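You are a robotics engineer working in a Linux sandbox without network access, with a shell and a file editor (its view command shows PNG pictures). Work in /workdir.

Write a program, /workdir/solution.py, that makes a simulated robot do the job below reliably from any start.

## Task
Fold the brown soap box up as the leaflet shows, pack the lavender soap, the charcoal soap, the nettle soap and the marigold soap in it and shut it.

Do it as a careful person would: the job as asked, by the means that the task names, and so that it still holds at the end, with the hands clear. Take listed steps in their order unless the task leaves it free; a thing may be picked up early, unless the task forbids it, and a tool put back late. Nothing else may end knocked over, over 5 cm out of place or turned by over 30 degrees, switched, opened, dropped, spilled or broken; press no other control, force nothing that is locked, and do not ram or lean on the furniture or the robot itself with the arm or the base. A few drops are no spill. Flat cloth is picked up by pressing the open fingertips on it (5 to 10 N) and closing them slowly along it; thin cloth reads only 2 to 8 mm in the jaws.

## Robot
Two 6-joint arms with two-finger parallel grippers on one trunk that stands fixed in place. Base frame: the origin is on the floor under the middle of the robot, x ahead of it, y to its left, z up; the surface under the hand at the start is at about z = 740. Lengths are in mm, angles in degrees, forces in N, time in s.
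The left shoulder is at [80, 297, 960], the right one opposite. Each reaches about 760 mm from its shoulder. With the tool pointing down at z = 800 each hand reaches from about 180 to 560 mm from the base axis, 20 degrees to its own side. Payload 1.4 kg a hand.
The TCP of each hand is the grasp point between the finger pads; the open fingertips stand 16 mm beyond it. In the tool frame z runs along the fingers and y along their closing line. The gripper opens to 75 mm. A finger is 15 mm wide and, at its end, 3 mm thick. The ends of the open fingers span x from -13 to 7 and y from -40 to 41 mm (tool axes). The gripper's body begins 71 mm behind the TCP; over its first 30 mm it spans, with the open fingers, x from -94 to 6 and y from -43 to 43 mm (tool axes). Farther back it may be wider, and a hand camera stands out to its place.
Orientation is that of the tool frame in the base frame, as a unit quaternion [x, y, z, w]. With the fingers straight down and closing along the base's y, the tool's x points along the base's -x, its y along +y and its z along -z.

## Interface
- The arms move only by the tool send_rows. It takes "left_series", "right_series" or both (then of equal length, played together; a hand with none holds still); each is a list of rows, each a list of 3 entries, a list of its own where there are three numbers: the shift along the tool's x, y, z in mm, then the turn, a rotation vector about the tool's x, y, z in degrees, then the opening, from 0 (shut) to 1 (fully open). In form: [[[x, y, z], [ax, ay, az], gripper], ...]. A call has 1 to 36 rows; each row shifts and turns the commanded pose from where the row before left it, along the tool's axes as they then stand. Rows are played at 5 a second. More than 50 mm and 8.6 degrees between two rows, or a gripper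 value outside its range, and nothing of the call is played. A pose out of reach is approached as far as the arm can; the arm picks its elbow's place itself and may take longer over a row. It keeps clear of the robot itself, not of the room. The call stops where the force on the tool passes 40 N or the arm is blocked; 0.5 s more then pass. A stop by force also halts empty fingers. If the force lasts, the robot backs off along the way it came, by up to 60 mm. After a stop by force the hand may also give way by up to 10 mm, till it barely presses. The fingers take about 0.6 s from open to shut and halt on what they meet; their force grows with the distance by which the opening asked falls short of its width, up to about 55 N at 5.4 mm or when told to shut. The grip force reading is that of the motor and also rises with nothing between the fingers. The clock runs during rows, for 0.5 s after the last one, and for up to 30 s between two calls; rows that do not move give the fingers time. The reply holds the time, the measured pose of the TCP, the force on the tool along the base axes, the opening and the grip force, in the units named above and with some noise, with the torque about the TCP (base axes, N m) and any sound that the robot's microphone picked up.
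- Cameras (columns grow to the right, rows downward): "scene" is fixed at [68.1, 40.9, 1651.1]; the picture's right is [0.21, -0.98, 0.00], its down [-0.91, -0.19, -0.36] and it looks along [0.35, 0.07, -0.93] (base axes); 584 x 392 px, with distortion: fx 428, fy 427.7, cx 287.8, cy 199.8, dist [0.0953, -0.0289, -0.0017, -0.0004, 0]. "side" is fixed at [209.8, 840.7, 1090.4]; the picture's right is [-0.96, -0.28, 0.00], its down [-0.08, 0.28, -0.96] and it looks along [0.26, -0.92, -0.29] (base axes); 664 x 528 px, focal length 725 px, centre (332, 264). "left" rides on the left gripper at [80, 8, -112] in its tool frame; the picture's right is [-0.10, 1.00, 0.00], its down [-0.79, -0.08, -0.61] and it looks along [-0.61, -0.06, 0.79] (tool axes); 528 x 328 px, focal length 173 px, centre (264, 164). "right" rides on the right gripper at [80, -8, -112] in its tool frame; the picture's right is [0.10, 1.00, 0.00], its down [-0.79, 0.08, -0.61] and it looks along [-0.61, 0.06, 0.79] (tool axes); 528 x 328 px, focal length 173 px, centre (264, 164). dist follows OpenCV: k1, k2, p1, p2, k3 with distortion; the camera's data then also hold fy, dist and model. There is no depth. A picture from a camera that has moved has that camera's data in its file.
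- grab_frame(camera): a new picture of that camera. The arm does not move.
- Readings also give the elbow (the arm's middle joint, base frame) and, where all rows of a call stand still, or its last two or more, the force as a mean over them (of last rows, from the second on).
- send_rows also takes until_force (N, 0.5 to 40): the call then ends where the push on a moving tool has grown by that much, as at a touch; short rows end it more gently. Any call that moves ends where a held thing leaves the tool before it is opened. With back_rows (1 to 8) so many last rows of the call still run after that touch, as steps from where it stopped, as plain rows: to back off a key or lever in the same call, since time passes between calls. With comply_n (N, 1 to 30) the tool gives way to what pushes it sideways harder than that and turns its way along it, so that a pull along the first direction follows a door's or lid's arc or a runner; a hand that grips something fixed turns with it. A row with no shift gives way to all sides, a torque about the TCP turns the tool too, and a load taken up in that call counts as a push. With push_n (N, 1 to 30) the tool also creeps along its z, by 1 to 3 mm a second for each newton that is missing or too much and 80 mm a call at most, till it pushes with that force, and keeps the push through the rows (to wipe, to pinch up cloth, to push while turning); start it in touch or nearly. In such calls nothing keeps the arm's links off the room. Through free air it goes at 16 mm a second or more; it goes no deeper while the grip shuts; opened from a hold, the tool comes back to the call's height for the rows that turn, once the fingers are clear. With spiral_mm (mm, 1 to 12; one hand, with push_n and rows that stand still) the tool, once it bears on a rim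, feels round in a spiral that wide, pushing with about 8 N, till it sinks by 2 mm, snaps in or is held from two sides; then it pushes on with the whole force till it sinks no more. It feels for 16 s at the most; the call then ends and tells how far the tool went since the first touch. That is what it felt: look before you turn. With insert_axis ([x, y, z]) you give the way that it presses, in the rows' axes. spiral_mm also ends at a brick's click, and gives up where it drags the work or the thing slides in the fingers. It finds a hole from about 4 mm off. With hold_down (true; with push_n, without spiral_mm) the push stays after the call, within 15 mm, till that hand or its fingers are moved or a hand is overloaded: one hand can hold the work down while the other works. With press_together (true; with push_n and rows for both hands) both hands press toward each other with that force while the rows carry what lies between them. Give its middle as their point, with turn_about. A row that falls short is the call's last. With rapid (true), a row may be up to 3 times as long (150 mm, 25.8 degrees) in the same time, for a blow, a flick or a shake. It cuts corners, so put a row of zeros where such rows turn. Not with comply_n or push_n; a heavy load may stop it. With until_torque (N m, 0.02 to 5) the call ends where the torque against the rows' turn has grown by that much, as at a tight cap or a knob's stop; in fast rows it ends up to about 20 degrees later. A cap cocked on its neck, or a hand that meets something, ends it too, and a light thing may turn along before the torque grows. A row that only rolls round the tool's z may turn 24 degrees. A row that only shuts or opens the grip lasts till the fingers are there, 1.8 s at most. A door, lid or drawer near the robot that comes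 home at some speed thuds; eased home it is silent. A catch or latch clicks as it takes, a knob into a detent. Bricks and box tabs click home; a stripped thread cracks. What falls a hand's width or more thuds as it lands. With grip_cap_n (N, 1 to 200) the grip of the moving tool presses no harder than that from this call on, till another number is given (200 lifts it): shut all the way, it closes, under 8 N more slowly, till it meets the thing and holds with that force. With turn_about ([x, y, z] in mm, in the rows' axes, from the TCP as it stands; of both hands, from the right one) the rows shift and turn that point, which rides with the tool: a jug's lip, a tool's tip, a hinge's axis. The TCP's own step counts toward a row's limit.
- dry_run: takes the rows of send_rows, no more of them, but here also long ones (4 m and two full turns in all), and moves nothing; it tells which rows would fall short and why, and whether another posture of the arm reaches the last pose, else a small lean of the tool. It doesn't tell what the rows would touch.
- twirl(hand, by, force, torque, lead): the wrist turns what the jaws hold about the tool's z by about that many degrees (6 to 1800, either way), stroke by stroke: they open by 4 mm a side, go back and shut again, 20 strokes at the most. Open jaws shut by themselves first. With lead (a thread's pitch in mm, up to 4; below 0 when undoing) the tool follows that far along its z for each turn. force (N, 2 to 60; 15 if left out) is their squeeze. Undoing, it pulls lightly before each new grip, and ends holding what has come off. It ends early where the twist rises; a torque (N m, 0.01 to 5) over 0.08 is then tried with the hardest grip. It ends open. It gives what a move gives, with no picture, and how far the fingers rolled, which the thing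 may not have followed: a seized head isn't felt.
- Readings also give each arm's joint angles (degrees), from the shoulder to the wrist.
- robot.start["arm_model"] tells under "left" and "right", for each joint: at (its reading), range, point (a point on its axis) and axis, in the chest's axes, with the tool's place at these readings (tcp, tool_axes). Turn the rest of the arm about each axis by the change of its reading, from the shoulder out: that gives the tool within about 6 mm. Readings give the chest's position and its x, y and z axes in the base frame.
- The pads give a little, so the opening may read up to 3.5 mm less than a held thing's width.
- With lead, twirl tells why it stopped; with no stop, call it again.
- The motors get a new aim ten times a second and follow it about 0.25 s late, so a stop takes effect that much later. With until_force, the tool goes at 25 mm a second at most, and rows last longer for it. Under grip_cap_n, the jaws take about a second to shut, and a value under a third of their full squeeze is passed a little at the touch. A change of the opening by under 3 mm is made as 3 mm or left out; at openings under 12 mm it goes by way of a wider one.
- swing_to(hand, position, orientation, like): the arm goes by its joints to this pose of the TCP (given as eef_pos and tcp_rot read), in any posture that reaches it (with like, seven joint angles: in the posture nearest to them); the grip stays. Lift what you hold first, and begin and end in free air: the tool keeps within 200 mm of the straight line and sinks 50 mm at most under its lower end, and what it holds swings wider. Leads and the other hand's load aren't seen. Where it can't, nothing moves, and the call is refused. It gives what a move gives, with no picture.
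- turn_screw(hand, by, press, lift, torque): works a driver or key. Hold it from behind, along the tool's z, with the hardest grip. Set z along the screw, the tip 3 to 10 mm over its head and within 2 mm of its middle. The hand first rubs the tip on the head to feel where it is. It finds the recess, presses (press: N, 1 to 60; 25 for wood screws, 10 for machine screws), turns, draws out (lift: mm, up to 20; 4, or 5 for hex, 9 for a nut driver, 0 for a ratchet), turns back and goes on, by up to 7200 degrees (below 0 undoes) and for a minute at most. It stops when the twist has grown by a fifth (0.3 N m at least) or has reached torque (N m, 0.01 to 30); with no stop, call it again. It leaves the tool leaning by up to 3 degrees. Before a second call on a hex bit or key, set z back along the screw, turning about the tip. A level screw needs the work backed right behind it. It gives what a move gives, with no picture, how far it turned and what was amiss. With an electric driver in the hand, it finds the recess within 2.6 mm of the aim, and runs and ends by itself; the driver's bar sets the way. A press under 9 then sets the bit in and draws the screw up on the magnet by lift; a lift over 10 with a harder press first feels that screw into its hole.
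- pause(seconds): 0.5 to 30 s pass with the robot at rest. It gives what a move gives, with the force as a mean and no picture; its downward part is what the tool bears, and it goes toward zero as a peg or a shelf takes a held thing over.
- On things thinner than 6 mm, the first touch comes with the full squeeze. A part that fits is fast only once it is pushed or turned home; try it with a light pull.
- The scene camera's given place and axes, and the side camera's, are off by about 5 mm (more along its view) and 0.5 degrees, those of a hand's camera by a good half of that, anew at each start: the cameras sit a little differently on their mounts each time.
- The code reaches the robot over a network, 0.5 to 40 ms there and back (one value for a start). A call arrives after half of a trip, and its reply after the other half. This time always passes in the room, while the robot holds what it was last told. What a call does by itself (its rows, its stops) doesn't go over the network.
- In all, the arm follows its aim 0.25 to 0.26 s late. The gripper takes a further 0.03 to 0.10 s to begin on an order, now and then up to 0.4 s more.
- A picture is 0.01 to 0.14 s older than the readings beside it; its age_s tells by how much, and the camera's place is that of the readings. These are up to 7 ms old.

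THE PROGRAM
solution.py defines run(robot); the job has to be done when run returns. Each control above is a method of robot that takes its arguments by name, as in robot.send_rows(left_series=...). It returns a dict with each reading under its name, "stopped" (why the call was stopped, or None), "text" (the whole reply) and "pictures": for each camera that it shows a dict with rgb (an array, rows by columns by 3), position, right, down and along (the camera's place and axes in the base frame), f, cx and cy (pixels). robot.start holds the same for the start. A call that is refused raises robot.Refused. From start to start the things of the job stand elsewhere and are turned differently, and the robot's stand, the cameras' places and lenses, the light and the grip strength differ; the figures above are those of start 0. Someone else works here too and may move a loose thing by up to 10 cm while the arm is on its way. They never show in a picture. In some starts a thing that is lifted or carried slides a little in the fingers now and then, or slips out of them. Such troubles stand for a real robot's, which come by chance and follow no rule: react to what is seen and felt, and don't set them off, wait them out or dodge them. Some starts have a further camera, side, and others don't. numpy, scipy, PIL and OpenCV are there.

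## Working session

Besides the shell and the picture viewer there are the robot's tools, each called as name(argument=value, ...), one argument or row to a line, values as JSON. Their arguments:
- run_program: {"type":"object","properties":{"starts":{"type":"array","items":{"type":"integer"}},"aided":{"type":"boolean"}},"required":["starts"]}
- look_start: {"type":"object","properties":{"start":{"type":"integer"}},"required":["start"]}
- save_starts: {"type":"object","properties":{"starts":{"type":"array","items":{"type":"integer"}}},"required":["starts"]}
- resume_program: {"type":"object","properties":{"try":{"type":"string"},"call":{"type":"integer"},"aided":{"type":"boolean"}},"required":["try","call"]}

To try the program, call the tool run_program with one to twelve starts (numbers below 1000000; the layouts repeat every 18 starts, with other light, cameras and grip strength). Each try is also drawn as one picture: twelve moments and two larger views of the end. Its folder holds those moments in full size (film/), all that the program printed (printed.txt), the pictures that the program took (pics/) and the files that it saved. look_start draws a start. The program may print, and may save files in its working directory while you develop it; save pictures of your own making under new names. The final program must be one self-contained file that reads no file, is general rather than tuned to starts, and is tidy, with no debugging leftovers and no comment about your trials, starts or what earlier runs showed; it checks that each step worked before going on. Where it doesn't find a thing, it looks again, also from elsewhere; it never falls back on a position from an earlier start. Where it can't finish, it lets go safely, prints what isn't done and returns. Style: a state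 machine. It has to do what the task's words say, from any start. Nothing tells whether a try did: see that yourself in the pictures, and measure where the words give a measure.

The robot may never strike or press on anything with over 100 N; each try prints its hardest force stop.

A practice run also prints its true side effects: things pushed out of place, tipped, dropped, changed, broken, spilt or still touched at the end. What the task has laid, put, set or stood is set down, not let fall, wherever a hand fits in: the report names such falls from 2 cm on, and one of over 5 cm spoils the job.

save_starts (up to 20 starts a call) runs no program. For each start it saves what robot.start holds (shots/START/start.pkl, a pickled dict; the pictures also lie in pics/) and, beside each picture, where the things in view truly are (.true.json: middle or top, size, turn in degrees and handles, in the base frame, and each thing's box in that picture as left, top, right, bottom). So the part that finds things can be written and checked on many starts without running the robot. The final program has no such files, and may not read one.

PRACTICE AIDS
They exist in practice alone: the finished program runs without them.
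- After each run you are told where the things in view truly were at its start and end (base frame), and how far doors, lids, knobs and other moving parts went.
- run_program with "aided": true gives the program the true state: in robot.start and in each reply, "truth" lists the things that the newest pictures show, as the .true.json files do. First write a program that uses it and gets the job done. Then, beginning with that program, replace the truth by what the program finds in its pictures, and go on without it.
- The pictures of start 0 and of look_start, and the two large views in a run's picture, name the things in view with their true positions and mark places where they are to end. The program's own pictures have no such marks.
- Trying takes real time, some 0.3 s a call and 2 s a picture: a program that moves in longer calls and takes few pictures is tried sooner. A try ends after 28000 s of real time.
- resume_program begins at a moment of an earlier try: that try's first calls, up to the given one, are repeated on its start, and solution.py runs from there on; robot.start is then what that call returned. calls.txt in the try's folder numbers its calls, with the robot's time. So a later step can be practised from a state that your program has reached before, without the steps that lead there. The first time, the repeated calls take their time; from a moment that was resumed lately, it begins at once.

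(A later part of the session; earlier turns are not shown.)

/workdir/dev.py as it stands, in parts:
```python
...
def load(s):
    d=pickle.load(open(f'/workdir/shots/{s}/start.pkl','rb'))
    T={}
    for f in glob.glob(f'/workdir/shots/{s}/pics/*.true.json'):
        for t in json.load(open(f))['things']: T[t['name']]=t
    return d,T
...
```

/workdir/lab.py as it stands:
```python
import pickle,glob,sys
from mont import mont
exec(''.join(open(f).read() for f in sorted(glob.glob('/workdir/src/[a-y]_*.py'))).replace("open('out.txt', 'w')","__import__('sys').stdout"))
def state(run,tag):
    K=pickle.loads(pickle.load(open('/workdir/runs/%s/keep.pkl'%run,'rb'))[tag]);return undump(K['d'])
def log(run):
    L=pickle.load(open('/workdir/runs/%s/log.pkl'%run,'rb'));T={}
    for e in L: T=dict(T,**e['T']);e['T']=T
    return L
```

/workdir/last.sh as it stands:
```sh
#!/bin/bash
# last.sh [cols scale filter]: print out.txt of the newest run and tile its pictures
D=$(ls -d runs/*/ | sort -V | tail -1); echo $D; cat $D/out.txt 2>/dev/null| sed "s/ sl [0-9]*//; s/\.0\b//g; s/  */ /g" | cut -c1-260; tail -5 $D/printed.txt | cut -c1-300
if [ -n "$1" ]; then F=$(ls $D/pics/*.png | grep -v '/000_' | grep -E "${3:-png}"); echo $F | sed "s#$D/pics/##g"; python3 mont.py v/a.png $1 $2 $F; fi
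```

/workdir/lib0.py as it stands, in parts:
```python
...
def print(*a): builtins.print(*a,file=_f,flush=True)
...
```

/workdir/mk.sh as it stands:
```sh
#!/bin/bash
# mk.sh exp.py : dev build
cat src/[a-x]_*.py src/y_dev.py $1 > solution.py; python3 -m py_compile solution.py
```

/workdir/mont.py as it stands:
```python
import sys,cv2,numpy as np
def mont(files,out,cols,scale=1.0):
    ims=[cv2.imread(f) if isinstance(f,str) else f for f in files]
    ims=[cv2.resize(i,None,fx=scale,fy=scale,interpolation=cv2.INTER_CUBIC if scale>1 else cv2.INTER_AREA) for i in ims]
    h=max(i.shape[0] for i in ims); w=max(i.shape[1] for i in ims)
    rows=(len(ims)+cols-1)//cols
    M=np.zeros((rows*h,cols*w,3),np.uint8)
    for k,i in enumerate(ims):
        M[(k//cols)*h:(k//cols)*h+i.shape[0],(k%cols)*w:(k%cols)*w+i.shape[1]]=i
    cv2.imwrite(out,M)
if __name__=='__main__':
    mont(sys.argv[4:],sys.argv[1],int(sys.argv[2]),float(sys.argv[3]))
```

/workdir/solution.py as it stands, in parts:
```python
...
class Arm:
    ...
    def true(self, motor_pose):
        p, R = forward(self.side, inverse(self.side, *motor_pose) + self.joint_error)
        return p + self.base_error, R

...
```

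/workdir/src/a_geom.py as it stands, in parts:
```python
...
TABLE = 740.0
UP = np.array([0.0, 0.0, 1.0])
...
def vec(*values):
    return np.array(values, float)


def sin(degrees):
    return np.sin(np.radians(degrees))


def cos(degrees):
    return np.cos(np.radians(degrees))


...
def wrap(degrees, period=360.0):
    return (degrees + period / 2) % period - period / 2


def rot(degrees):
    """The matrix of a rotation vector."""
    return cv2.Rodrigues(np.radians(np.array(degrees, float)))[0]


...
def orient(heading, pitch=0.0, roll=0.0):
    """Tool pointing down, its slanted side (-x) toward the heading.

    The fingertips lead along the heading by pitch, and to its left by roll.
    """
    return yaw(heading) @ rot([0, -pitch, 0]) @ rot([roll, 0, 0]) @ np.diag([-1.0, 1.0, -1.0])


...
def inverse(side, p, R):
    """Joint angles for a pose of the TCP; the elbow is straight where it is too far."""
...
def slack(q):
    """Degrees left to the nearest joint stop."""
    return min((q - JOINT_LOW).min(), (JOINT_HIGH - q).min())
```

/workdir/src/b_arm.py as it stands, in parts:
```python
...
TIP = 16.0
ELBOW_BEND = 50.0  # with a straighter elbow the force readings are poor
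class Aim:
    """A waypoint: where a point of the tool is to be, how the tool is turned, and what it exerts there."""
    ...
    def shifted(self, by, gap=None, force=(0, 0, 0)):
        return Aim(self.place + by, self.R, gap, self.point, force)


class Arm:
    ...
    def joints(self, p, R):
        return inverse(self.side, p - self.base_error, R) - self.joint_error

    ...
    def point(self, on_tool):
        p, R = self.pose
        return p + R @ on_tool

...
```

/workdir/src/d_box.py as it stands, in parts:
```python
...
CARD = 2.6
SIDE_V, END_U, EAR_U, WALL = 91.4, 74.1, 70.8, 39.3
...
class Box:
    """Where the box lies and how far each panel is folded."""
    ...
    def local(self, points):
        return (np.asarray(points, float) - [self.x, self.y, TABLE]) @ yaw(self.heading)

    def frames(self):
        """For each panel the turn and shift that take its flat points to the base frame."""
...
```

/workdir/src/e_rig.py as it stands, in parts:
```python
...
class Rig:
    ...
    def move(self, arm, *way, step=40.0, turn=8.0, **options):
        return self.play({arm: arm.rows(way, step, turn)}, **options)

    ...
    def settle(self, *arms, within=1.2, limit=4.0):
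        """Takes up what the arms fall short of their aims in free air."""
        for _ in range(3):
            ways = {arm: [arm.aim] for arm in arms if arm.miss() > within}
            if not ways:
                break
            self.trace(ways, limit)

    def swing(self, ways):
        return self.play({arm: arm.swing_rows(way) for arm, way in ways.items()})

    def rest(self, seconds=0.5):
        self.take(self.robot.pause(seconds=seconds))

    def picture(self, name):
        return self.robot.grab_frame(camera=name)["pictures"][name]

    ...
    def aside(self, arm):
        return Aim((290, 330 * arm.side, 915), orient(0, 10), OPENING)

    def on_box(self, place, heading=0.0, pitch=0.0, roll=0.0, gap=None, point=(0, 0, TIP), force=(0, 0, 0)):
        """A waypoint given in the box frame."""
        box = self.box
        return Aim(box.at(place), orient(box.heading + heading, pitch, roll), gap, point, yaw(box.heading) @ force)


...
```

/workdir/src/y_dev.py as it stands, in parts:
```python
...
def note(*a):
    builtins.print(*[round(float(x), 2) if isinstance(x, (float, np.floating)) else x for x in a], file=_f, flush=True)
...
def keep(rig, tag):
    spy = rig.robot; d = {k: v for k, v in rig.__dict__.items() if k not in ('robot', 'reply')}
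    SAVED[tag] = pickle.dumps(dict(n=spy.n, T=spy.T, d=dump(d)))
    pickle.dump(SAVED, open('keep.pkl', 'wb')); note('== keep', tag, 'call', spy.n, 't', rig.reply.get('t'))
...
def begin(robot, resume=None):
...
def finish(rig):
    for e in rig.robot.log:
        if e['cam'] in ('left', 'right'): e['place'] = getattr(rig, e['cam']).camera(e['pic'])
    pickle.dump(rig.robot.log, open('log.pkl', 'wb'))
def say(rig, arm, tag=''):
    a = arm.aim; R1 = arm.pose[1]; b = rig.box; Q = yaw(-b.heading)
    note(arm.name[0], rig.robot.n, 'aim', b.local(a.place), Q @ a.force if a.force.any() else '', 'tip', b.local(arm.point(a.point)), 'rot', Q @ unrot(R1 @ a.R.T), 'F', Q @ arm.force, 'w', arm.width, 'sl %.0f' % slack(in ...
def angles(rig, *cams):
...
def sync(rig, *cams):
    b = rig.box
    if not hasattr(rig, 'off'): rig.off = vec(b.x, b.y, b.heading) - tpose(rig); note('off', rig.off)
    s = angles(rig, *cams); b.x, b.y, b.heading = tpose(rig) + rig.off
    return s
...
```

View /workdir/start0/pics/000_scene.png

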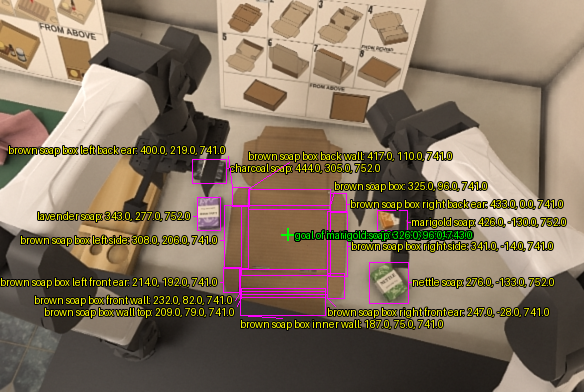

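```bash
cd /workdir; ls runs | tail -12; ls runs/049_start9 runs/049_start9/pics; cat runs/049_start9/out.txt; cat runs/039_start9/solution.py | sed -n '/^def press_side/,$p'; cat x3.py
```

```text
038_start9
039_start9
040_start9
041_start9
042_start9
043_start9
044_start9
045_start9
046_start9
047_start9
048_start9
049_start9
runs/049_start9:
calls.txt
film
film.png
keep.pkl
log.pkl
out.txt
pics
printed.txt
solution.py

runs/049_start9/pics:
413_right.json
413_right.png
415_right.json
415_right.png
417_right.json
417_right.png
418_side.json
418_side.png
425_right.json
425_right.png
427_right.json
427_right.png
429_right.json
429_right.png
431_right.json
431_right.png
433_right.json
433_right.png
435_right.json
435_right.png
436_side.json
436_side.png
438_right.json
438_right.png
439_side.json
439_side.png
r 357 aim [ 166.1 -127.     0. ] [ 0.  0. -7.] tip [ 166.8 -123.9    0.8] rot [ 0.3 -0.   0.3] F [ 2.3 -0.1  5.8] w 50.0 sl 35 down
r 358 aim [ 166.1 -118.     0. ] [ 0.  12.  -3.5] tip [ 168.4 -109.8    1.9] rot [ 1.7 -0.3  0.7] F [-11.9 -18.2   3.3] w 51.0 sl 31 push
r 360 aim [ 164.7 -118.    16. ] [-0.3 12.   2. ] tip [179.9 -99.3  24.2] rot [ 2.9 -3.5  1.3] F [ 3.1 -7.9 -1.6] w 50.8 sl 30 [BW=10 FW=89 LBE=90 LS=90 L=5 RBE=92 RLW=4 RS=90 WT=87 box=342,13,741/6/0]
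r 362 aim [ 138.  -116.    66.2] [-2.2  8.   2.1] tip [134.  -61.9  78.9] rot [ 9.  -0.8  2.1] F [11.   6.   0.5] w 50.0 sl 31 [BW=3 L=-2 RLW=-0 box=343,12,741/6/0]
rest []
r 371 aim [ 173.6 -105.    13. ]  tip [180.6 -98.2  22.7] rot [ 1.3 -1.3  0.5] F [-2.3  0.3  0.8] w 0.0 sl 32 []
r 373 aim [ 164.7 -100.    43.1] [-1.  -0.   1.7] tip [166.8 -90.4  52. ] rot [ 2.  -0.5  0.4] F [ 7.8 -0.6 -2.6] w 0.0 sl 37 []
r 375 aim [ 144.5 -100.    71.5] [-1.5  0.   1.3] tip [141.  -91.5  78. ] rot [2.1 0.7 0.5] F [ 9.6  0.4 -1.4] w 0.0 sl 40 []
r 377 aim [ 115.8 -100.    91.2] [-1.9 -0.   0.7] tip [109.5 -92.8  94.4] rot [1.6 1.3 0.6] F [ 3.  -0.4 -0.8] w 0.0 sl 43 []
r 379 aim [  90.8 -100.    98.9] [-2.  -0.   0.2] tip [ 81.8 -92.8  98.5] rot [1.5 1.9 0.7] F [-5.1 -0.6 -0.4] w 0.0 sl 46 []
r 381 aim [  73.4 -100.   100.3] [-2.  -0.  -0.2] tip [ 64.9 -93.2 100.1] rot [1.4 1.9 0.6] F [ 6.4 -0.4 -0.9] w 0.0 sl 49 [box=343,11,741/6/0]
rest []
== keep lid call 388 t 434.4
def press_side(rig,A,H):
    s=A.side;W=rig.on_box
    hold(rig,H,-10,-s*30,20,fv=s*4)
    def c(th,f=0,r=30):
        a=vec(0,s*cos(th),sin(th));n=vec(0,-s*sin(th),cos(th))
        return W(vec(0,s*SIDE_V,1.3)+r*a-4*n,0,0,-s*np.interp(th,(20,60,100),(40,25,10)),0,force=f*n)
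    rig.swing({A:[W([0,s*135,80],0,0,-s*20,0)]})
    rig.move(A,c(50),step=15)
    for th,f in ((75,2),(90,3),(105,4),(120,5),(135,7),(145,12),(155,18),(165,24),(170,28)):
        rig.trace({A:[c(th,f)]},5)
        if th>150:say(rig,A,angles(rig,A.name))
    rig.move(A,c(150,3),c(125,0,32),c(100,0,34),c(70,0,38),W([0,s*135,70],0,0,-s*20),step=15);note('rest',sync(rig,A.name))
    unhold(rig,H)
def ear(rig,A,e,first,top):
    s=A.side;W=rig.on_box
    def tw(ph,gap,h=16,out=0,turn=None):
        t=ph if turn is None else turn
        return W(vec(e*EAR_U,s*(SIDE_V+out),h)+35*vec(e*cos(ph),-s*sin(ph),0),-s*(t if e>0 else 180-t),0,0,gap)
    rig.swing({A:[tw(-20,60,75,0,first)]})
    rig.move(A,tw(-20,60,16,0,first),step=20);rig.settle(A,within=2);say(rig,A,angles(rig,A.name));rig.move(A,tw(0,30,16,0,first),tw(first,0),tw(first,0));say(rig,A,angles(rig,A.name))
    rig.move(A,*[tw(ph,0) for ph in np.linspace(first,top,9)[1:]]);say(rig,A,angles(rig,A.name))
    back=0.535*top
    rig.move(A,*[tw(ph,0) for ph in np.linspace(top,back,4)[1:]],tw(back,18,16,1),tw(back,18,16,1),tw(back,18,70,2),step=20);note('rest',sync(rig,A.name))
def run(robot):
    rig=begin(robot,('038_start9','p'));L,R=rig.arms;W=rig.on_box;b=rig.box
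    note(sync(rig,'right','left'))
    rig.swing({R:[rig.aside(R)]})
    press_side(rig,L,R)
    rig.swing({a:[rig.aside(a)] for a in rig.arms})
    rig.rest();keep(rig,'sides')
    for A,H in ((R,L),(L,R)):
        ears(rig,A,H)
        rig.swing({a:[rig.aside(a)] for a in rig.arms})
    shift(rig,R,392,10,0)
    rig.swing({a:[rig.aside(a)] for a in rig.arms})
    rig.rest();note(sync(rig,'scene'));keep(rig,'ears')
    front(rig,R,L)
    rig.rest();keep(rig,'front')
    finish(rig)
    rig.move(A,g(0,16,6),g(24,16,8),g(24,16,8),g(24,75,8),step=20);note('shift',sync(rig,A.name))

def roll(rig,A,v0):
    W=rig.on_box;s=A.side
    a=lambda t:vec(-cos(t),0,sin(t))
    def q(ph,al,be,gap,lean=0,m0=0,m1=0,r=24,out=0):
        t=ph+al+be;top=39.3*a(ph);p=top+6.9*a(ph+al)+r*a(t)+(1.3+out)*a(t-90)
        fu,fz=np.linalg.solve([[p[2],-p[0]],[(p-top)[2],-(p-top)[0]]],[m0,m1])
        return W(vec(-END_U,v0,1.3)+p,-s*90,8,s*lean,gap,(0,s*(gap/2+1),TIP),(fu,0,fz))
    ph,al,be=[ang(rig,k) for k in('front wall','wall top','inner wall')]
    rig.move(A,q(ph,al,be,0,15,out=20).shifted(30*UP,0),q(ph,al,be,0,15,out=10),step=15);say(rig,A)
    for w in((65,55,5,0,15,100,80),(80,60,6,0,10,160,120),(88,66,8,10,5,190,140),(89,78,9,40,0,190,150)):
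        rig.trace({A:[q(*w)]},5);say(rig,A,angles(rig,A.name))
    def p(z,gap,down=0,inward=0,near=-76.5,lean=0):
        return W([near,v0,z],-s*90,8,-s*lean,gap,(0,-s*gap/2,TIP),(inward,0,-down))
    tipz=lambda:rig.box.local(A.point(vec(0,0,TIP)))[2]
    rig.move(A,p(38,40,7,0,-86));say(rig,A,angles(rig,A.name))
    F=10
    for i in range(8):
        z=tipz();gap=30 if z>30 else 24
        rig.move(A,p(min(z-4,36),gap,F,1));say(rig,A,angles(rig,A.name))
        if tipz()<24:break
        if z-tipz()<3:F=min(F+3,25)
    rig.rest();keep(rig,'plunge')
    rig.move(A,p(26,24,5,0,-81,18));say(rig,A,angles(rig,A.name))
    rig.move(A,p(24,0,2,0,-81,18),p(24,0,2,0,-81,18));say(rig,A,angles(rig,A.name))
    rig.move(A,p(23,0,2,0,-76,9));say(rig,A,angles(rig,A.name))
    rig.move(A,p(22,0,2,0,-71,0));say(rig,A,angles(rig,A.name))
    rig.move(A,p(22,0,2,0,-69,-6));say(rig,A,angles(rig,A.name))
    rig.move(A,p(22,14,0,0,-78),p(22,14,0,0,-78));say(rig,A,angles(rig,A.name))
    rig.move(A,p(22,30,0,0,-84),p(22,30,0,0,-84),p(80,30,0,0,-84),step=15);note('rest',sync(rig,A.name,'side'))
```

```bash
cd /workdir; ls v; cat runs/044_start9/solution.py | sed -n '/^def run/,$p'; cat runs/045_start9/solution.py | sed -n '/^def seat/,/^def [a-z]*(/p'; python3 - <<'E'
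import json
d=json.load(open('shots/9/pics/000_scene.true.json'))
for t in d['things']:
    print({k:v for k,v in t.items() if k not in ('box',)})
E
```

```text
a.png
b.png
c.png
def run(robot):
    rig=begin(robot,('043_start9','plunge'));L,R=rig.arms;W=rig.on_box;b=rig.box
    A=R;s=-1;v0=-40
    def p(z,gap,down=0,inward=0,near=-76.5,lean=0):
        return W([near,v0,z],-s*90,8,-s*lean,gap,(0,-s*gap/2,TIP),(inward,0,-down))
    rig.move(A,p(26,24,5,0,-81,18));say(rig,A,angles(rig,A.name))
    rig.move(A,p(24,0,2,0,-76,18),p(24,0,2,0,-74,18));say(rig,A,angles(rig,A.name))
    rig.move(A,p(23,0,2,0,-71,4));say(rig,A,angles(rig,A.name))
    rig.move(A,p(23,0,2,0,-71,4),p(23,0,2,0,-71,4),grip_cap_n=14);say(rig,A,angles(rig,A.name));note(rig.reply['right_grasp_force'])
    for f in (12,20,28):
        rig.move(A,p(20,0,f,0,-71,4));say(rig,A,angles(rig,A.name))
    rig.move(A,p(18,0,0,0,-71,0),p(18,30,0,0,-84),p(18,30,0,0,-84),p(80,30,0,0,-84),step=15,grip_cap_n=200);note('rest',sync(rig,A.name,'side'))
    rig.rest();keep(rig,'roll')
    finish(rig)
def seat(rig,A):
    W=rig.on_box
    p=lambda z,f=0:W([-END_U+3.4,A.side*20,z],0,0,0,0,force=(0,0,-f))
    rig.swing({A:[p(80)]});rig.move(A,p(50));rig.settle(A);rig.move(A,p(42,4),p(41,20),step=10);say(rig,A,angles(rig,A.name))
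    rig.move(A,p(42),p(80));note('rest',sync(rig,A.name))
def lid_up(rig,A,H):
    W=rig.on_box;s=A.side
    hold(rig,H,20,-s*30,18,30,fv=s*3)
    def p(th,v,N=0,T=0,z=0,r=100):
        a=vec(cos(th),0,sin(th));n=vec(-sin(th),0,cos(th))
        return W(vec(END_U,s*v,z)+r*a,0,10,-s*3,50,(0,s*25,TIP),T*n-N*vec(0,s,0))
    rig.swing({A:[p(0,127,z=70)]})
    rig.move(A,p(0,127,z=15),p(0,125,T=-3),step=12);say(rig,A,'down')
    rig.move(A,p(0,118,7,-3),step=14);say(rig,A,'push')
    rig.move(A,p(2,118,7,1),p(12,118,7,3),step=10);say(rig,A,angles(rig,A.name))
    rig.move(A,p(24,117,7,4),p(36,116,7,4),p(46,116,6,3),step=10);say(rig,A,angles(rig,A.name))
    rig.move(A,p(25,117,4,1),p(20,132),step=15);note('rest',sync(rig,A.name,'side'))
    def c(th,v,T=0,r=100,under=8,roll=40):
        a=vec(cos(th),0,sin(th));n=vec(-sin(th),0,cos(th))
        return W(vec(END_U,s*v,0)+r*a-under*n,0,15,-s*roll,0,force=T*n)
    rig.move(A,c(12,140),c(12,105),step=15);say(rig,A,angles(rig,A.name))
    for th in (30,50,70,85,95):
        rig.move(A,c(th,100,2),step=15);say(rig,A,angles(rig,A.name))
    rig.picture('side')
    rig.move(A,c(70,100),c(45,100),c(40,150),step=15);note('rest',sync(rig,A.name,'side'))
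def run(robot):
{'name': 'brown soap box', 'centre': [374.0, 34.0, 741.0], 'size': [183.0, 148.0, 3.0], 'yaw': -86.0, 'tilt': 0, 'foot_top_z': [740.0, 743.0]}
{'name': 'lavender soap', 'centre': [606.0, 240.0, 752.0], 'size': [68.0, 46.0, 24.0], 'yaw': -57.0, 'tilt': 0, 'foot_top_z': [740.0, 764.0]}
{'name': 'brown soap box inside', 'top': [376.0, 34.0, 743.0], 'size': [156.0, 111.0], 'yaw': -86.0}
{'name': 'charcoal soap', 'centre': [328.0, 259.0, 752.0], 'size': [68.0, 46.0, 24.0], 'yaw': 31.0, 'tilt': 0, 'foot_top_z': [740.0, 764.0]}
{'name': 'nettle soap', 'centre': [359.0, -174.0, 752.0], 'size': [68.0, 46.0, 24.0], 'yaw': 147.0, 'tilt': 0, 'foot_top_z': [740.0, 764.0]}
{'name': 'marigold soap', 'centre': [561.0, -206.0, 752.0], 'size': [68.0, 46.0, 24.0], 'yaw': 85.0, 'tilt': 0, 'foot_top_z': [740.0, 764.0]}
{'name': 'brown soap box right front ear', 'centre': [287.0, -84.0, 741.0], 'handles': [[269.0, -81.0, 741.0]], 'moves': 'turns', 'axis': [-0.07, 1.0, 0.0], 'pivot': [311.0, -83.0, 741.0], 'now': 0.0, 'shut_open': [90.0, 0.0]}
{'name': 'brown soap box right side', 'centre': [382.0, -77.0, 741.0], 'moves': 'turns', 'axis': [-1.0, -0.07, 0.0], 'pivot': [380.0, -57.0, 741.0], 'now': 0.0, 'shut_open': [90.0, 0.0]}
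{'name': 'brown soap box left front ear', 'centre': [271.0, 138.0, 741.0], 'handles': [[254.0, 128.0, 741.0]], 'moves': 'turns', 'axis': [-0.07, 1.0, 0.0], 'pivot': [295.0, 140.0, 741.0], 'now': 0.0, 'shut_open': [90.0, 0.0]}
{'name': 'brown soap box front wall', 'centre': [280.0, 27.0, 741.0], 'moves': 'turns', 'axis': [-0.07, 1.0, 0.0], 'pivot': [300.0, 28.0, 741.0], 'now': -0.0, 'shut_open': [90.0, 0.0]}
{'name': 'brown soap box wall top', 'centre': [258.0, 25.0, 741.0], 'moves': 'turns', 'axis': [-0.07, 1.0, 0.0], 'pivot': [261.0, 26.0, 741.0], 'now': -0.0, 'shut_open': [90.0, 0.0]}
{'name': 'brown soap box left side', 'centre': [366.0, 145.0, 741.0], 'moves': 'turns', 'axis': [1.0, 0.07, 0.0], 'pivot': [367.0, 125.0, 741.0], 'now': 0.0, 'shut_open': [90.0, 0.0]}
{'name': 'brown soap box inner wall', 'centre': [235.0, 24.0, 741.0], 'handles': [[224.0, 23.0, 741.0]], 'moves': 'turns', 'axis': [-0.07, 1.0, 0.0], 'pivot': [254.0, 25.0, 741.0], 'now': -0.0, 'shut_open': [90.0, 0.0]}
{'name': 'brown soap box right back ear', 'centre': [475.0, -70.0, 741.0], 'handles': [[491.0, -65.0, 741.0]], 'moves': 'turns', 'axis': [0.07, -1.0, 0.0], 'pivot': [452.0, -73.0, 741.0], 'now': 0.0, 'shut_open': [90.0, 0.0]}
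{'name': 'brown soap box back wall', 'centre': [467.0, 41.0, 741.0], 'moves': 'turns', 'axis': [0.07, -1.0, 0.0], 'pivot': [448.0, 39.0, 741.0], 'now': -0.0, 'shut_open': [90.0, 0.0]}
{'name': 'brown soap box left back ear', 'centre': [459.0, 151.0, 741.0], 'handles': [[475.0, 144.0, 741.0]], 'moves': 'turns', 'axis': [0.07, -1.0, 0.0], 'pivot': [436.0, 150.0, 741.0], 'now': 0.0, 'shut_open': [90.0, 0.0]}
```

```bash
cd /workdir; python3 - <<'E'
from lab import *
import json
# best view of the leaflet among the survey pictures
import glob
L=log('014_start17')
for e in L: print(e['n'],e['cam'],e['pic']['rgb'].shape)
best=None
for n in range(18):
    im=cv2.imread(f'shots/{n}/pics/000_scene.png')
print(im.shape)
ims=[cv2.imread(f'shots/{n}/pics/000_scene.png')[0:150,150:480] for n in (0,2,4,10)]
cv2.imwrite('v/a.png',cv2.resize(np.vstack([np.hstack(ims[:2]),np.hstack(ims[2:])]),None,fx=2,fy=2,interpolation=cv2.INTER_CUBIC))
E
```

```text
2 scene (392, 584, 3)
5 left (328, 528, 3)
8 left (328, 528, 3)
11 left (328, 528, 3)
14 left (328, 528, 3)
17 left (328, 528, 3)
21 right (328, 528, 3)
24 right (328, 528, 3)
27 right (328, 528, 3)
30 right (328, 528, 3)
33 right (328, 528, 3)
(392, 584, 3)
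```

View /workdir/v/a.png

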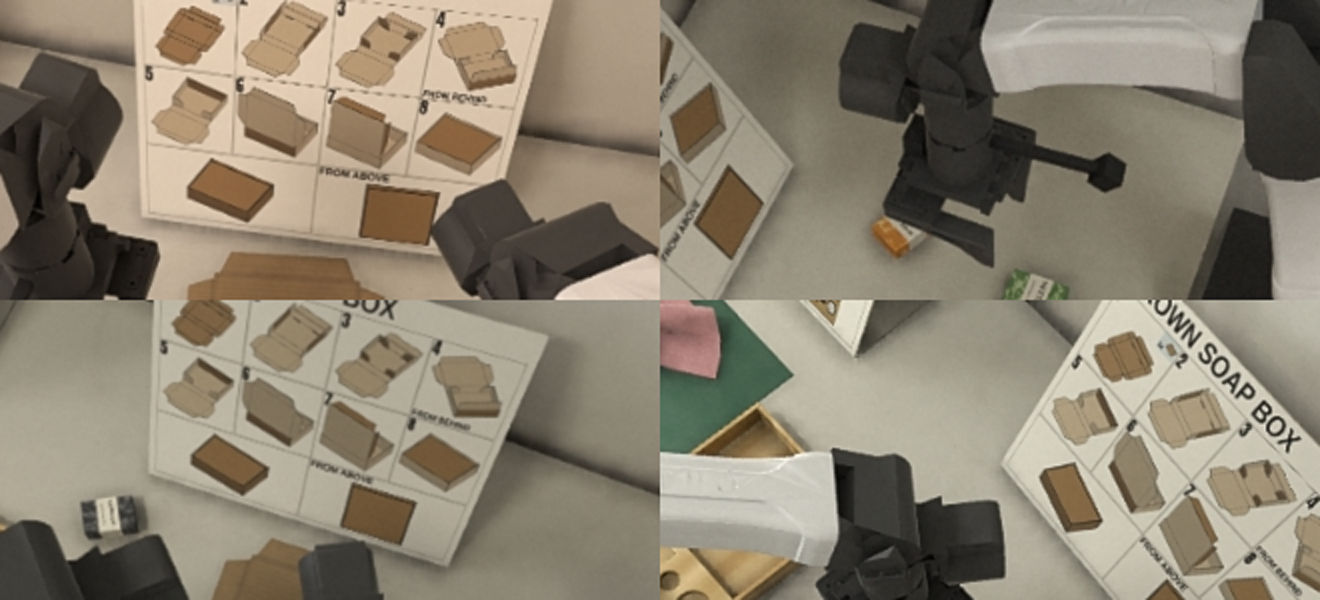

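```bash
cd /workdir
python3 - <<'E'
from lab import *
def pose(c,name,folds,place,s,al):
    b=Box(*c);b.folds.update(folds);Q,t=b.frames()[name]
    R=Q@rot([0,90,0])@orient(-s*90,al);p=Q@vec(*place)+t
    q=inverse(s,p-R[:,2]*TIP,R);cam=p+R@vec(80,0,-128)
    return 'tip %s q %s slack %.0f camz %.0f'%((p-[0,0,740]).round(),q.round(),slack(q),cam[2]-740)
for cx in (340,365):
  print(cx)
  for al in (55,70):
    print(' wing',al)
    for bk,ld,w in ((44,0,0),(90,0,0),(90,70,0),(5,110,0),(60,30,0),(60,30,50),(60,30,100)):
        print('  ',bk,ld,w,pose((cx,0,0),'right wing',{'back':bk,'lid':ld,'right wing':w},(190,-96,1.3),-1,al))
    print(' flap',al)
    for bk,ld,f in ((44,30,0),(60,40,0),(44,30,70),(44,30,140),(44,10,140)):
        print('  ',bk,ld,f,pose((cx,0,0),'flap',{'back':bk,'lid':ld,'flap':f},(264,-50,1.3),-1,al))
E
```

```text
340
 wing 55
   44 0 0 tip [497. -96.  82.] q [  8.  88.  14. 114.  29. -78.] slack -26 camz 87
   90 0 0 tip [414. -96. 117.] q [ 13.  24. 112.  27.  37. -69.] slack 35 camz 125
   90 70 0 tip [342. -96.  67.] q [  28.   67.  167. -132.   62.  -80.] slack -44 camz 69
   5 110 0 tip [421. -96.  74.] q [ 15.  22. 137. -19.  43. -70.] slack 38 camz 81
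   60 30 0 tip [434. -96. 112.] q [ 12.  28. 106.  29.  37. -70.] slack 35 camz 120
   60 30 50 tip [426. -93. 112.] q [ 25.  10. 140. -25.  78.  -9.] slack 35 camz 120
   60 30 100 tip [424. -85. 112.] q [ 44.  17. 127.  -4. 132.  39.] slack 46 camz 120
 flap 55
   44 30 0 tip [484. -50. 173.] q [ 15.  49.  57.  67.  34. -63.] slack 21 camz 181
   60 40 0 tip [408. -50. 184.] q [ 21.  11. 115.  19.  43. -59.] slack 41 camz 191
   44 30 70 tip [470. -50. 169.] q [ 23.  16. 138. -39.  55. -74.] slack 37 camz 173
   44 30 140 tip [470. -50. 154.] q [  23.   73.  126. -132.   56. -106.] slack -44 camz 149
   44 10 140 tip [511. -50. 137.] q [  22.   62.  129. -111.   56.  -96.] slack -23 camz 135
 wing 70
   44 0 0 tip [497. -96.  82.] q [  5.  90.  14. 109.  17. -77.] slack -21 camz 60
   90 0 0 tip [414. -96. 117.] q [  8.  27. 117.  15.  21. -68.] slack 19 camz 86
   90 70 0 tip [342. -96.  67.] q [  14.   67.  162. -126.   34.  -81.] slack -38 camz 56
   5 110 0 tip [421. -96.  74.] q [  9.  31. 136. -29.  25. -71.] slack 23 camz 46
   60 30 0 tip [434. -96. 112.] q [  7.  31. 112.  18.  21. -70.] slack 19 camz 81
   60 30 50 tip [426. -93. 112.] q [ 23.  17. 153. -59.  74.  -6.] slack 22 camz 81
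   60 30 100 tip [424. -85. 112.] q [ 49.  22. 137. -34. 144.  30.] slack 34 camz 81
 flap 70
   44 30 0 tip [484. -50. 173.] q [ 12.  43.  77.  43.  20. -55.] slack 18 camz 143
   60 40 0 tip [408. -50. 184.] q [ 16.  13. 123.   0.  27. -54.] slack 25 camz 153
   44 30 70 tip [470. -50. 169.] q [ 16.  23. 135. -48.  34. -73.] slack 32 camz 150
   44 30 140 tip [470. -50. 154.] q [  16.   67.  126. -123.   35. -106.] slack -35 camz 171
   44 10 140 tip [511. -50. 137.] q [  15.   60.  124. -103.   35.  -96.] slack -15 camz 144
365
 wing 55
   44 0 0 tip [522. -96.  82.] q [  8.  88.  14. 114.  30. -79.] slack -26 camz 87
   90 0 0 tip [439. -96. 117.] q [ 12.  29. 104.  31.  37. -70.] slack 35 camz 125
   90 70 0 tip [367. -96.  67.] q [  25.   61.  164. -122.   59.  -80.] slack -34 camz 69
   5 110 0 tip [446. -96.  74.] q [ 14.  26. 130. -16.  42. -71.] slack 40 camz 81
   60 30 0 tip [459. -96. 112.] q [ 11.  33.  99.  33.  37. -71.] slack 35 camz 120
   60 30 50 tip [451. -93. 112.] q [ 23.  14. 135. -23.  76. -10.] slack 40 camz 120
   60 30 100 tip [449. -85. 112.] q [ 42.  20. 122.  -5. 130.  36.] slack 48 camz 120
 flap 55
   44 30 0 tip [509. -50. 173.] q [ 14.  59.  39.  77.  34. -64.] slack 11 camz 181
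   60 40 0 tip [433. -50. 184.] q [ 20.  16. 108.  22.  43. -60.] slack 41 camz 191
   44 30 70 tip [495. -50. 169.] q [ 21.  19. 132. -37.  54. -75.] slack 43 camz 173
   44 30 140 tip [495. -50. 154.] q [  22.   73.  121. -127.   54. -105.] slack -39 camz 149
   44 10 140 tip [536. -50. 137.] q [  20.   63.  123. -106.   55.  -96.] slack -18 camz 135
 wing 70
   44 0 0 tip [522. -96.  82.] q [  5.  91.  14. 110.  17. -78.] slack -22 camz 60
   90 0 0 tip [439. -96. 117.] q [  7.  32. 110.  20.  21. -70.] slack 19 camz 86
   90 70 0 tip [367. -96.  67.] q [  13.   62.  158. -117.   32.  -82.] slack -29 camz 56
   5 110 0 tip [446. -96.  74.] q [  8.  34. 129. -24.  24. -72.] slack 22 camz 46
   60 30 0 tip [459. -96. 112.] q [  7.  36. 104.  22.  21. -71.] slack 19 camz 81
   60 30 50 tip [451. -93. 112.] q [ 22.  20. 147. -56.  73.  -7.] slack 28 camz 81
   60 30 100 tip [449. -85. 112.] q [ 46.  24. 134. -35. 141.  27.] slack 37 camz 81
 flap 70
   44 30 0 tip [509. -50. 173.] q [ 11.  49.  66.  50.  20. -57.] slack 18 camz 143
   60 40 0 tip [433. -50. 184.] q [ 15.  18. 117.   4.  27. -56.] slack 25 camz 153
   44 30 70 tip [495. -50. 169.] q [ 15.  27. 129. -44.  33. -74.] slack 31 camz 150
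   44 30 140 tip [495. -50. 154.] q [  15.   68.  120. -118.   34. -105.] slack -30 camz 171
   44 10 140 tip [536. -50. 137.] q [ 14.  62. 118. -98.  34. -96.] slack -10 camz 144
```

```bash
cd /workdir; python3 - <<'E'
from lab import *
import json
for n in range(18):
    T={t['name']:t for t in json.load(open(f'shots/{n}/pics/000_scene.true.json'))['things']}
    for c in ('left','right','side'):
        try: T.update({t['name']:t for t in json.load(open(f'shots/{n}/pics/000_{c}.true.json'))['things']})
        except: pass
    b=T['brown soap box'];box=Box(b['centre'][0],b['centre'][1],b['yaw']+90)
    out='%2d box %d,%d,%d |'%(n,*b['centre'][:2],b['yaw']+90)
    for k in ('lavender','charcoal','nettle','marigold'):
        t=T.get(k+' soap')
        if not t: out+=' ?';continue
        x,y,_=t['centre'];best=None
        for s in (1,-1):
          for h in (t['yaw'],t['yaw']+180):
            for roll in sorted(range(-45,46,3),key=abs):
              for pitch in sorted(range(-15,46,3),key=abs):
                R=orient(h,pitch,roll);q=inverse(s,vec(x,y,748)-R[:,2]*TIP,R)
                if slack(q)>6 and q[2]>45:
                    c=abs(roll)*3+abs(pitch)+(0 if s*y>0 else 30)
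                    if best is None or c<best[0]:best=(c,'LR'[s<0],wrap(h),pitch,roll)
                    break
        out+=' %d,%d %s h%d p%d r%d |'%(x,y,*best[1:]) if best else ' %d,%d NONE|'%(x,y)
    print(out)
E
```

```text
 0 box 325,96,8 | 343,277 L h17 p0 r0 | 444,305 L h-85 p0 r0 | 276,-133 R h46 p0 r0 | 426,-130 R h116 p0 r0 |
 1 box 368,81,-10 | 448,278 L h-114 p0 r0 | 551,319 L h26 p6 r0 | 460,-135 R h-81 p0 r0 | 356,-223 R h64 p0 r0 |
 2 box 318,-109,19 | 290,72 L h-9 p0 r0 | 511,98 L h-35 p6 r0 | 332,-307 R h0 p0 r0 | 507,-338 R h-117 p0 r0 |
 3 box 341,-75,23 | 303,152 L h-29 p0 r0 | 425,133 L h-69 p0 r0 | 539,-260 R h-41 p0 r0 | 306,-329 R h45 p0 r0 |
 4 box 309,-66,4 | 281,218 L h-52 p0 r0 | 523,231 L h-59 p0 r0 | 302,-234 R h-14 p0 r0 | 414,-312 R h98 p0 r0 |
 5 box 433,-65,11 | 446,182 L h-111 p0 r0 | 672,162 L h88 p-3 r-24 | 460,-405 R h-23 p0 r0 | 561,-290 R h52 p6 r0 |
 6 box 381,-82,6 | 304,191 L h-61 p0 r0 | 579,151 L h34 p21 r0 | 301,-306 R h77 p0 r0 | 401,-291 R h10 p0 r0 |
 7 box 480,54,-84 | 309,242 L h23 p0 r0 | 455,288 L h-12 p0 r0 | 211,-300 R h32 p0 r0 | 367,-282 R h99 p0 r0 |
 8 box 430,-37,0 | 280,205 L h-60 p0 r0 | 502,205 L h-58 p0 r0 | 463,-238 R h69 p0 r0 | 357,-228 R h113 p0 r0 |
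 9 box 374,34,4 | 606,240 L h-57 p24 r0 | 328,259 L h31 p0 r0 | 359,-174 R h-33 p0 r0 | 561,-206 R h-95 p0 r0 |
10 box 312,-22,-12 | 292,223 L h30 p0 r0 | 417,204 L h-22 p0 r0 | 445,-217 R h-42 p0 r0 | 310,-324 R h60 p0 r0 |
11 box 378,-70,13 | 262,114 L h-33 p0 r0 | 362,155 L h-5 p0 r0 | 229,-262 R h-96 p0 r0 | 381,-272 R h-113 p0 r0 |
12 box 403,59,-38 | 346,275 L h50 p0 r0 | 451,239 L h-1 p0 r0 | 301,-172 R h-5 p0 r0 | 476,-278 R h-13 p0 r0 |
13 box 420,43,-10 | 356,259 L h-73 p0 r0 | 474,243 L h45 p0 r0 | 628,-188 R h109 p0 r-15 | 489,-209 R h-65 p0 r0 |
14 box 372,-44,8 | 393,221 L h3 p0 r0 | 570,206 L h-120 p0 r0 | 306,-292 R h117 p0 r0 | 553,-248 R h-21 p6 r0 |
15 box 414,-55,-2 | 320,169 L h-5 p0 r0 | 465,249 L h2 p0 r0 | 301,-337 R h-19 p0 r0 | 539,-235 R h-103 p0 r0 |
16 box 312,-43,11 | 293,192 L h-60 p0 r0 | 437,135 L h19 p0 r0 | 385,-369 R h-28 p0 r0 | 402,-275 R h67 p0 r0 |
17 box 475,-24,4 | 366,171 L h-59 p0 r0 | 590,177 L h-24 p18 r0 | 520,-225 R h0 p0 r0 | 517,-344 R h93 p0 r0 |
```

```bash
cd /workdir; cat > x4.py <<'E'

def land(rig,A,aim):
    rig.move(A,aim.shifted(12*UP),step=20);rig.settle(A,within=2)
    for f in (4,7,10,13):
        rig.move(A,aim.shifted(0*UP,None,-f*UP),step=8)
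        if A.point(aim.point)[2]<aim.place[2]+1.2:break
    say(rig,A,'down');return f
def park(rig,*arms):
    rig.swing({a:[a.aim.shifted(UP*max(0,TABLE+130-a.aim.place[2])),rig.aside(a)] for a in arms or rig.arms})
def lid_up(rig,A,H):
    W=rig.on_box;s=A.side
    def g(gap,z=20,tilt=0,f=0):
        return W(vec(-END_U,0,0)+rot([0,-tilt,0])@vec(3.4,-s*35,z),s*90,0,-s*tilt,gap,force=(0,0,-f))
    rig.swing({H:[g(40,80)]});rig.move(H,g(40),step=20);rig.settle(H,within=2);rig.move(H,g(0),g(0));say(rig,H,angles(rig,H.name))
    rig.move(H,g(0,20,10,2),turn=4);say(rig,H,angles(rig,H.name,'side'))
    def c(th,v,T=0,r=112,under=6,roll=42):
        a=vec(cos(th),0,sin(th));n=vec(-sin(th),0,cos(th))
        return W(vec(END_U,s*v,0)+r*a-under*n,0,5,-s*roll,0,force=T*n)
    rig.swing({A:[c(7,150).shifted(60*UP,0)]})
    rig.move(A,c(7,150),step=15);rig.settle(A,within=2);rig.move(A,c(7,90),step=15);say(rig,A,angles(rig,A.name))
    rig.move(A,c(28,90,1),step=15);say(rig,A,angles(rig,A.name))
    rig.move(H,g(0,20,0,4),turn=4);say(rig,H,angles(rig,H.name))
    for th in (45,60,75,90,105):
        rig.move(A,c(th,92,2.5),step=15);say(rig,A,angles(rig,A.name))
    rig.picture('side')
    rig.move(A,c(75,92),c(50,92),c(35,95),c(35,150),step=20);note('rest',sync(rig,A.name,'side'))
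    rig.move(H,g(0),g(40),g(40),g(40,90),step=20)
def pack(rig,A,name,u,v):
    s=A.side;b=rig.box
    rig.picture('scene');t=rig.robot.T[name+' soap'];x,y=vec(*t['centre'][:2])+rig.off[:2]
    opts=[]
    for h in (t['yaw'],t['yaw']+180):
        for pitch in range(0,46,3):
            R=orient(h,pitch);q=A.joints(vec(x,y,748)-R[:,2]*TIP,R)
            if slack(q)>8 and q[2]>ELBOW_BEND+1: opts.append((pitch+abs(wrap(h+s*20))*0.02,h,pitch));break
    _,h,pitch=min(opts)
    g=lambda z,gap:Aim((x,y,TABLE+z),orient(h,pitch),gap)
    rig.swing({A:[g(70,75)]});rig.settle(A,within=2);rig.move(A,g(11,75),step=20);rig.settle(A,within=2);say(rig,A)
    rig.move(A,g(11,0),g(11,0),grip_cap_n=25);say(rig,A);note(rig.reply[A.name+'_grasp_force'])
    p=lambda z,gap=None,f=0:rig.on_box([u,v,z+CARD],-s*90,pitch,0,gap,force=(0,0,-f))
    rig.move(A,g(90,0),step=25);rig.swing({A:[p(85)]});rig.settle(A);say(rig,A)
    rig.move(A,p(22),step=15);rig.settle(A);rig.move(A,p(11,None,2),step=8);say(rig,A)
    rig.move(A,p(11,54),p(11,54),p(85,54),step=20,grip_cap_n=200)
    note(sync(rig,A.name));t=rig.robot.T[name+' soap'];note(name,b.local(vec(*t['centre'])+[*rig.off[:2],0]),wrap(t['yaw']-b.heading-90,180),t['tilt'])
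    park(rig,A)
E
cat > e9.py <<'E'
def run(robot):
    rig=begin(robot,('048_start9','near'));L,R=rig.arms;W=rig.on_box;b=rig.box
    lid_up(rig,R,L);park(rig)
    rig.rest();keep(rig,'lid')
    pack(rig,R,'marigold',38,-39);pack(rig,L,'lavender',38,39);pack(rig,R,'nettle',-19,-39);pack(rig,L,'charcoal',-19,39)
    rig.rest();keep(rig,'packed')
    finish(rig)
E
cat x1.py x4.py e9.py > e.py; ./mk.sh e.py
```

```text
(no output)
```

resume_program(
  try="048_start9",
  call=348,
  aided=true,
)

```text
start 9: the program ran to its end; ended at 517 s after 115 calls; force stops 0; side effects: none; picture: runs/050_start9/film.png
truly, at the start (base frame, mm): brown soap box middle [374.0, 34.0, 741.0], turned -86.0 degrees; lavender soap middle [606.0, 240.0, 752.0], turned -57.0 degrees; brown soap box inside top [376.0, 34.0, 743.0], turned -86.0 degrees; charcoal soap middle [328.0, 259.0, 752.0], turned 31.0 degrees; nettle soap middle [359.0, -174.0, 752.0], turned 147.0 degrees; marigold soap middle [561.0, -206.0, 752.0], turned 85.0 degrees; brown soap box right front ear middle [287.0, -84.0, 741.0], turned to 0.0 degrees (shut 90.0, open 0.0); brown soap box right side middle [382.0, -77.0, 741.0], turned to 0.0 degrees (shut 90.0, open 0.0); brown soap box left front ear middle [271.0, 138.0, 741.0], turned to 0.0 degrees (shut 90.0, open 0.0); brown soap box front wall middle [280.0, 27.0, 741.0], turned to -0.0 degrees (shut 90.0, open 0.0); brown soap box wall top middle [258.0, 25.0, 741.0], turned to -0.0 degrees (shut 90.0, open 0.0); brown soap box left side middle [366.0, 145.0, 741.0], turned to 0.0 degrees (shut 90.0, open 0.0); brown soap box inner wall middle [235.0, 24.0, 741.0], turned to -0.0 degrees (shut 90.0, open 0.0); brown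 soap box right back ear middle [475.0, -70.0, 741.0], turned to 0.0 degrees (shut 90.0, open 0.0); brown soap box back wall middle [467.0, 41.0, 741.0], turned to -0.0 degrees (shut 90.0, open 0.0); brown soap box left back ear middle [459.0, 151.0, 741.0], turned to 0.0 degrees (shut 90.0, open 0.0)
truly, at the end (base frame, mm): brown soap box middle [192.0, -144.0, 741.0], turned -57.0 degrees; lavender soap middle [374.0, 72.0, 752.0], turned -83.0 degrees; brown soap box inside top [194.0, -143.0, 743.0], turned -57.0 degrees; charcoal soap middle [330.0, 257.0, 752.0], turned 31.0 degrees; nettle soap middle [365.0, -189.0, 752.0], turned 165.0 degrees; marigold soap middle [247.0, -145.0, 755.0], turned -65.0 degrees; brown soap box right side middle [242.0, -221.0, 761.0], turned to 89.9 degrees (shut 90.0, open 0.0); gift crate middle [408.0, 450.0, 756.0], turned -90.0 degrees; brown soap box right back ear middle [289.0, -164.0, 761.0], turned to 90.5 degrees (shut 90.0, open 0.0); brown soap box wall top middle [132.0, -183.0, 781.0], turned to 86.0 degrees (shut 90.0, open 0.0); brown soap box front wall middle [130.0, -184.0, 761.0], turned to 89.2 degrees (shut 90.0, open 0.0); brown soap box right lid wing middle [399.0, -132.0, 770.0], turned to -1.4 degrees (shut 90.0, open 0.0); brown soap box left lid wing middle [289.0, 39.0, 770.0], turned to 0.0 degrees (shut 90.0, open 0.0); brown soap box back wall middle [271.0, -94.0, 746.0], turned to 13.0 degrees (shut 90.0, open 0.0); brown soap box lid middle [342.0, -48.0, 770.0], turned to 3.3 degrees (shut 90.0, open 0.0); brown soap box left back ear middle [214.0, -48.0, 761.0], turned to 90.2 degrees (shut 90.0, open 0.0)
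truly, parts that move: brown soap box right front ear turns from 90 (shut) to 0 (open) degrees: 0 at the start, 0 to 0 on the way, 0 at the end; brown soap box right side turns from 90 (shut) to 0 (open) degrees: 0 at the start, 0 to 89.9 on the way, 89.9 at the end; brown soap box left front ear turns from 90 (shut) to 0 (open) degrees: 0 at the start, 0 to 0 on the way, 0 at the end; brown soap box front wall turns from 90 (shut) to 0 (open) degrees: -0 at the start, -0 to 90.6 on the way, 89.2 at the end; brown soap box wall top turns from 90 (shut) to 0 (open) degrees: -0 at the start, -0 to 87.9 on the way, 86 at the end; brown soap box left side turns from 90 (shut) to 0 (open) degrees: 0 at the start, 0 to 90 on the way, 89.9 at the end; brown soap box inner wall turns from 90 (shut) to 0 (open) degrees: -0 at the start, -0 to 93.5 on the way, 93 at the end; brown soap box right back ear turns from 90 (shut) to 0 (open) degrees: 0 at the start, 0 to 91.7 on the way, 90.5 at the end
```

```bash
cd /workdir; ./last.sh
```

```text
runs/050_start9/
l 352 aim [-70.7 35. 20. ] tip [-69.4 35.6 20.5] rot [-0.1 -0.1 0.3] F [0.1 0.5 0.7] w 8.8 [FW=90 IW=93 LBE=90 LS=90 RBE=92 RS=90 WT=87 box=338,17,742/0/0]
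l 355 aim [-74.2 35. 20.3] [ 0. 0. -2.] tip [-73. 34.3 21.4] rot [-0.3 0.6 -0.1] F [ 1.1 -0.1 4.3] w 8.8 [BW=-1 FW=89 IW=94 box=337,17,753/0/9]
r 361 aim [186. -90. 7.7] tip [191.1 -91.2 11.5] rot [ 0.5 -0.9 -0.3] F [-3.4 -3.3 0.2] w 0 [BW=0 box=338,21,753/2/9]
r 363 aim [175.8 -90. 47.3] [-0.5 0. 0.9] tip [182.2 -90.7 46.5] rot [ 0.2 -0.9 -0.1] F [-1.7 -3.2 -1.7] w 0 [BW=10 FW=91 IW=93 L=6 RLW=3 WT=88 box=338,21,755/2/11]
l 365 aim [-70.7 35. 20. ] [ 0. 0. -4.] tip [-66.5 35.6 20.2] rot [-0. -1. 2.8] F [-4. 5.2 3.3] w 8.8 [BW=25 L=9 RLW=4 box=345,21,745/3/3]
r 367 aim [157.5 -92. 75. ] [-1.8 -0. 1.8] tip [158.7 -93.4 73.5] rot [-0. 0.3 0. ] F [ 3.8 -1.4 -5.5] w 0 [BW=43 RLW=5]
r 369 aim [135.3 -92. 94. ] [-2.2 -0. 1.3] tip [133.1 -94.1 88.1] rot [-0.2 1.1 0.1] F [ 7.2 -1.3 -3.9] w 0 [BW=60]
r 371 aim [108.9 -92. 106.6] [-2.4 -0. 0.6] tip [106.4 -92.4 103.5] rot [0.2 0.8 0.6] F [-2.9 -2.1 -1.1] w 0 [BW=76 FW=90 L=8 RLW=3 box=344,20,745/2/2]
r 373 aim [ 80.1 -92. 112. ] [-2.5 -0. 0. ] tip [ 78.2 -89.2 112. ] rot [0.6 0.2 0.5] F [ 4.9 0.6 -0.8] w 0 [BW=89 RLW=2 box=342,19,744/1/2]
r 375 aim [ 50.9 -92. 109.7] [-2.4 -0. -0.6] tip [ 56.9 -88. 111.8] rot [ 1.3 -1.4 0.3] F [ 4.9 -0.5 0.4] w 0 [BW=91 L=21 LF=-0 box=341,18,743/1/2]
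rest [BW=39 FW=89 IW=94 LBE=91 L=6 WT=87 box=341,18,742/1/0]
== keep lid call 382 t 420.8
r 391 aim [ 216.7 -227.2 11. ] tip [ 218. -223.7 11.6] rot [ 0.5 -0.2 0.4] F [ 3.5 0. -1.1] w 75 
r 392 aim [ 216.7 -227.2 11. ] tip [ 223.2 -217.4 17.2] rot [ 1.1 -1.2 0.4] F [-9.8 -2. 1.3] w 55 
0.1
r 397 aim [ 38. -39. 87.6] tip [ 37.3 -39.2 88.4] rot [-0.1 0. 0. ] F [-2.6 -2.7 -1.9] w 45 
r 402 aim [ 38. -39. 13.6] [ 0. 0. -2.] tip [ 38.7 -37. 21.3] rot [ 0.1 -0.2 0.2] F [-3.7 -3.5 3.9] w 45 
[BW=37 IW=93 LBE=90 RBE=90 RLW=1 WT=86 box=341,27,741/7/0]
marigold [ 35.9 -36.5 15. ] -5.83 0
l 414 aim [288.5 180. 11. ] tip [288.1 181. 8.9] rot [ 0. 0.1 -0. ] F [-9.1 0.6 0.4] w 74.8 
l 415 aim [288.5 180. 11. ] tip [289.7 181.5 9.5] rot [-0. -0.2 0. ] F [-10.1 1. 1.3] w 46.8 
0.3
l 420 aim [38. 39. 87.6] tip [40. 36.7 92. ] rot [-0. -0.3 -0.1] F [ 2.2 -1.6 0.1] w 45.2 
l 425 aim [38. 39. 13.6] [ 0. 0. -2.] tip [36.8 41.3 11.8] rot [0.7 0.6 0.2] F [-2.7 1.8 1.7] w 45.2 
[BW=28 L=3 box=196,-146,741/33/0]
lavender [267.8 86.7 12. ] -25.83 0
r 437 aim [ 113.8 -131.7 11. ] tip [ 112.3 -131.1 10.5] rot [ 0.3 0.1 -0.1] F [-1.8 1.5 2.8] w 75 
r 438 aim [ 113.8 -131.7 11. ] tip [ 117.8 -128.3 10.8] rot [ 0.8 -1.1 0.1] F [ 2.9 0.4 -1.4] w 55 
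0
r 442 aim [-19. -39. 87.6] tip [-20.1 -39.2 87.1] rot [-0. 0. 0.4] F [-1.9 -0.7 -1.1] w 0 
 ! 443 None ["right hand out of reach, approached as far as the arm can: row 2 (row 2: the arm would meet the robot's body; short by 10 mm and 0 degrees)"]
 ! 444 None ["right hand out of reach, approached as far as the arm can: row 1 (row 1: the arm would meet the robot's body; short by 8 mm and 0 degrees)"]
r 444 aim [-16.7 -37.9 89.6] tip [-16.7 -37.9 89.6] rot [0. 0. 0.] F [0. 0.2 1.8] w 0 
 ! 445 None ["right hand out of reach, approached as far as the arm can: row 1 (row 1: the arm would meet the robot's body; short by 15 mm and 0 degrees)"]
[BW=13 RLW=-1 box=192,-144,741/33/0]
nettle [ 121. -131.6 12. ] 42.17 0
l 454 aim [332.8 264.9 11. ] tip [332. 265.5 10.2] rot [0.1 0.2 0. ] F [-1.7 0.1 0.2] w 75 
l 455 aim [332.8 264.9 11. ] tip [332.4 264.7 10.1] rot [-0.1 0.2 0.4] F [-1.4 1.4 0.9] w 59 
0.1
 ! 457 None ["left hand out of reach, approached as far as the arm can: row 12 (row 12: the arm would meet the robot's body; short by 14 mm and 3 degrees)"]
l 457 aim [ -3.3 35.8 105. ] tip [ -3.3 35.8 105. ] rot [0. 0. 0.] F [ 3.2 8.1 -0.6] w 0 
 ! 458 None ["left hand out of reach, approached as far as the arm can: row 3 (row 3: the arm would meet the robot's body; short by 14 mm and 1 degrees)"]
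 ! 459 None ["left hand out of reach, approached as far as the arm can: row 1 (row 1: the arm would meet the robot's body; short by 8 mm and 0 degrees)"]
l 459 aim [-2.7 29.2 90.4] tip [-2.7 29.2 90.4] rot [0. 0. 0.] F [ 1.2 -2. 4.1] w 0 
 ! 460 None ["left hand out of reach, approached as far as the arm can: row 1 (row 1: the arm would meet the robot's body; short by 14 mm and 1 degrees)"]
[]
charcoal [333.4 262.1 12. ] 88.17 0
== keep packed call 463 t 516.9
```

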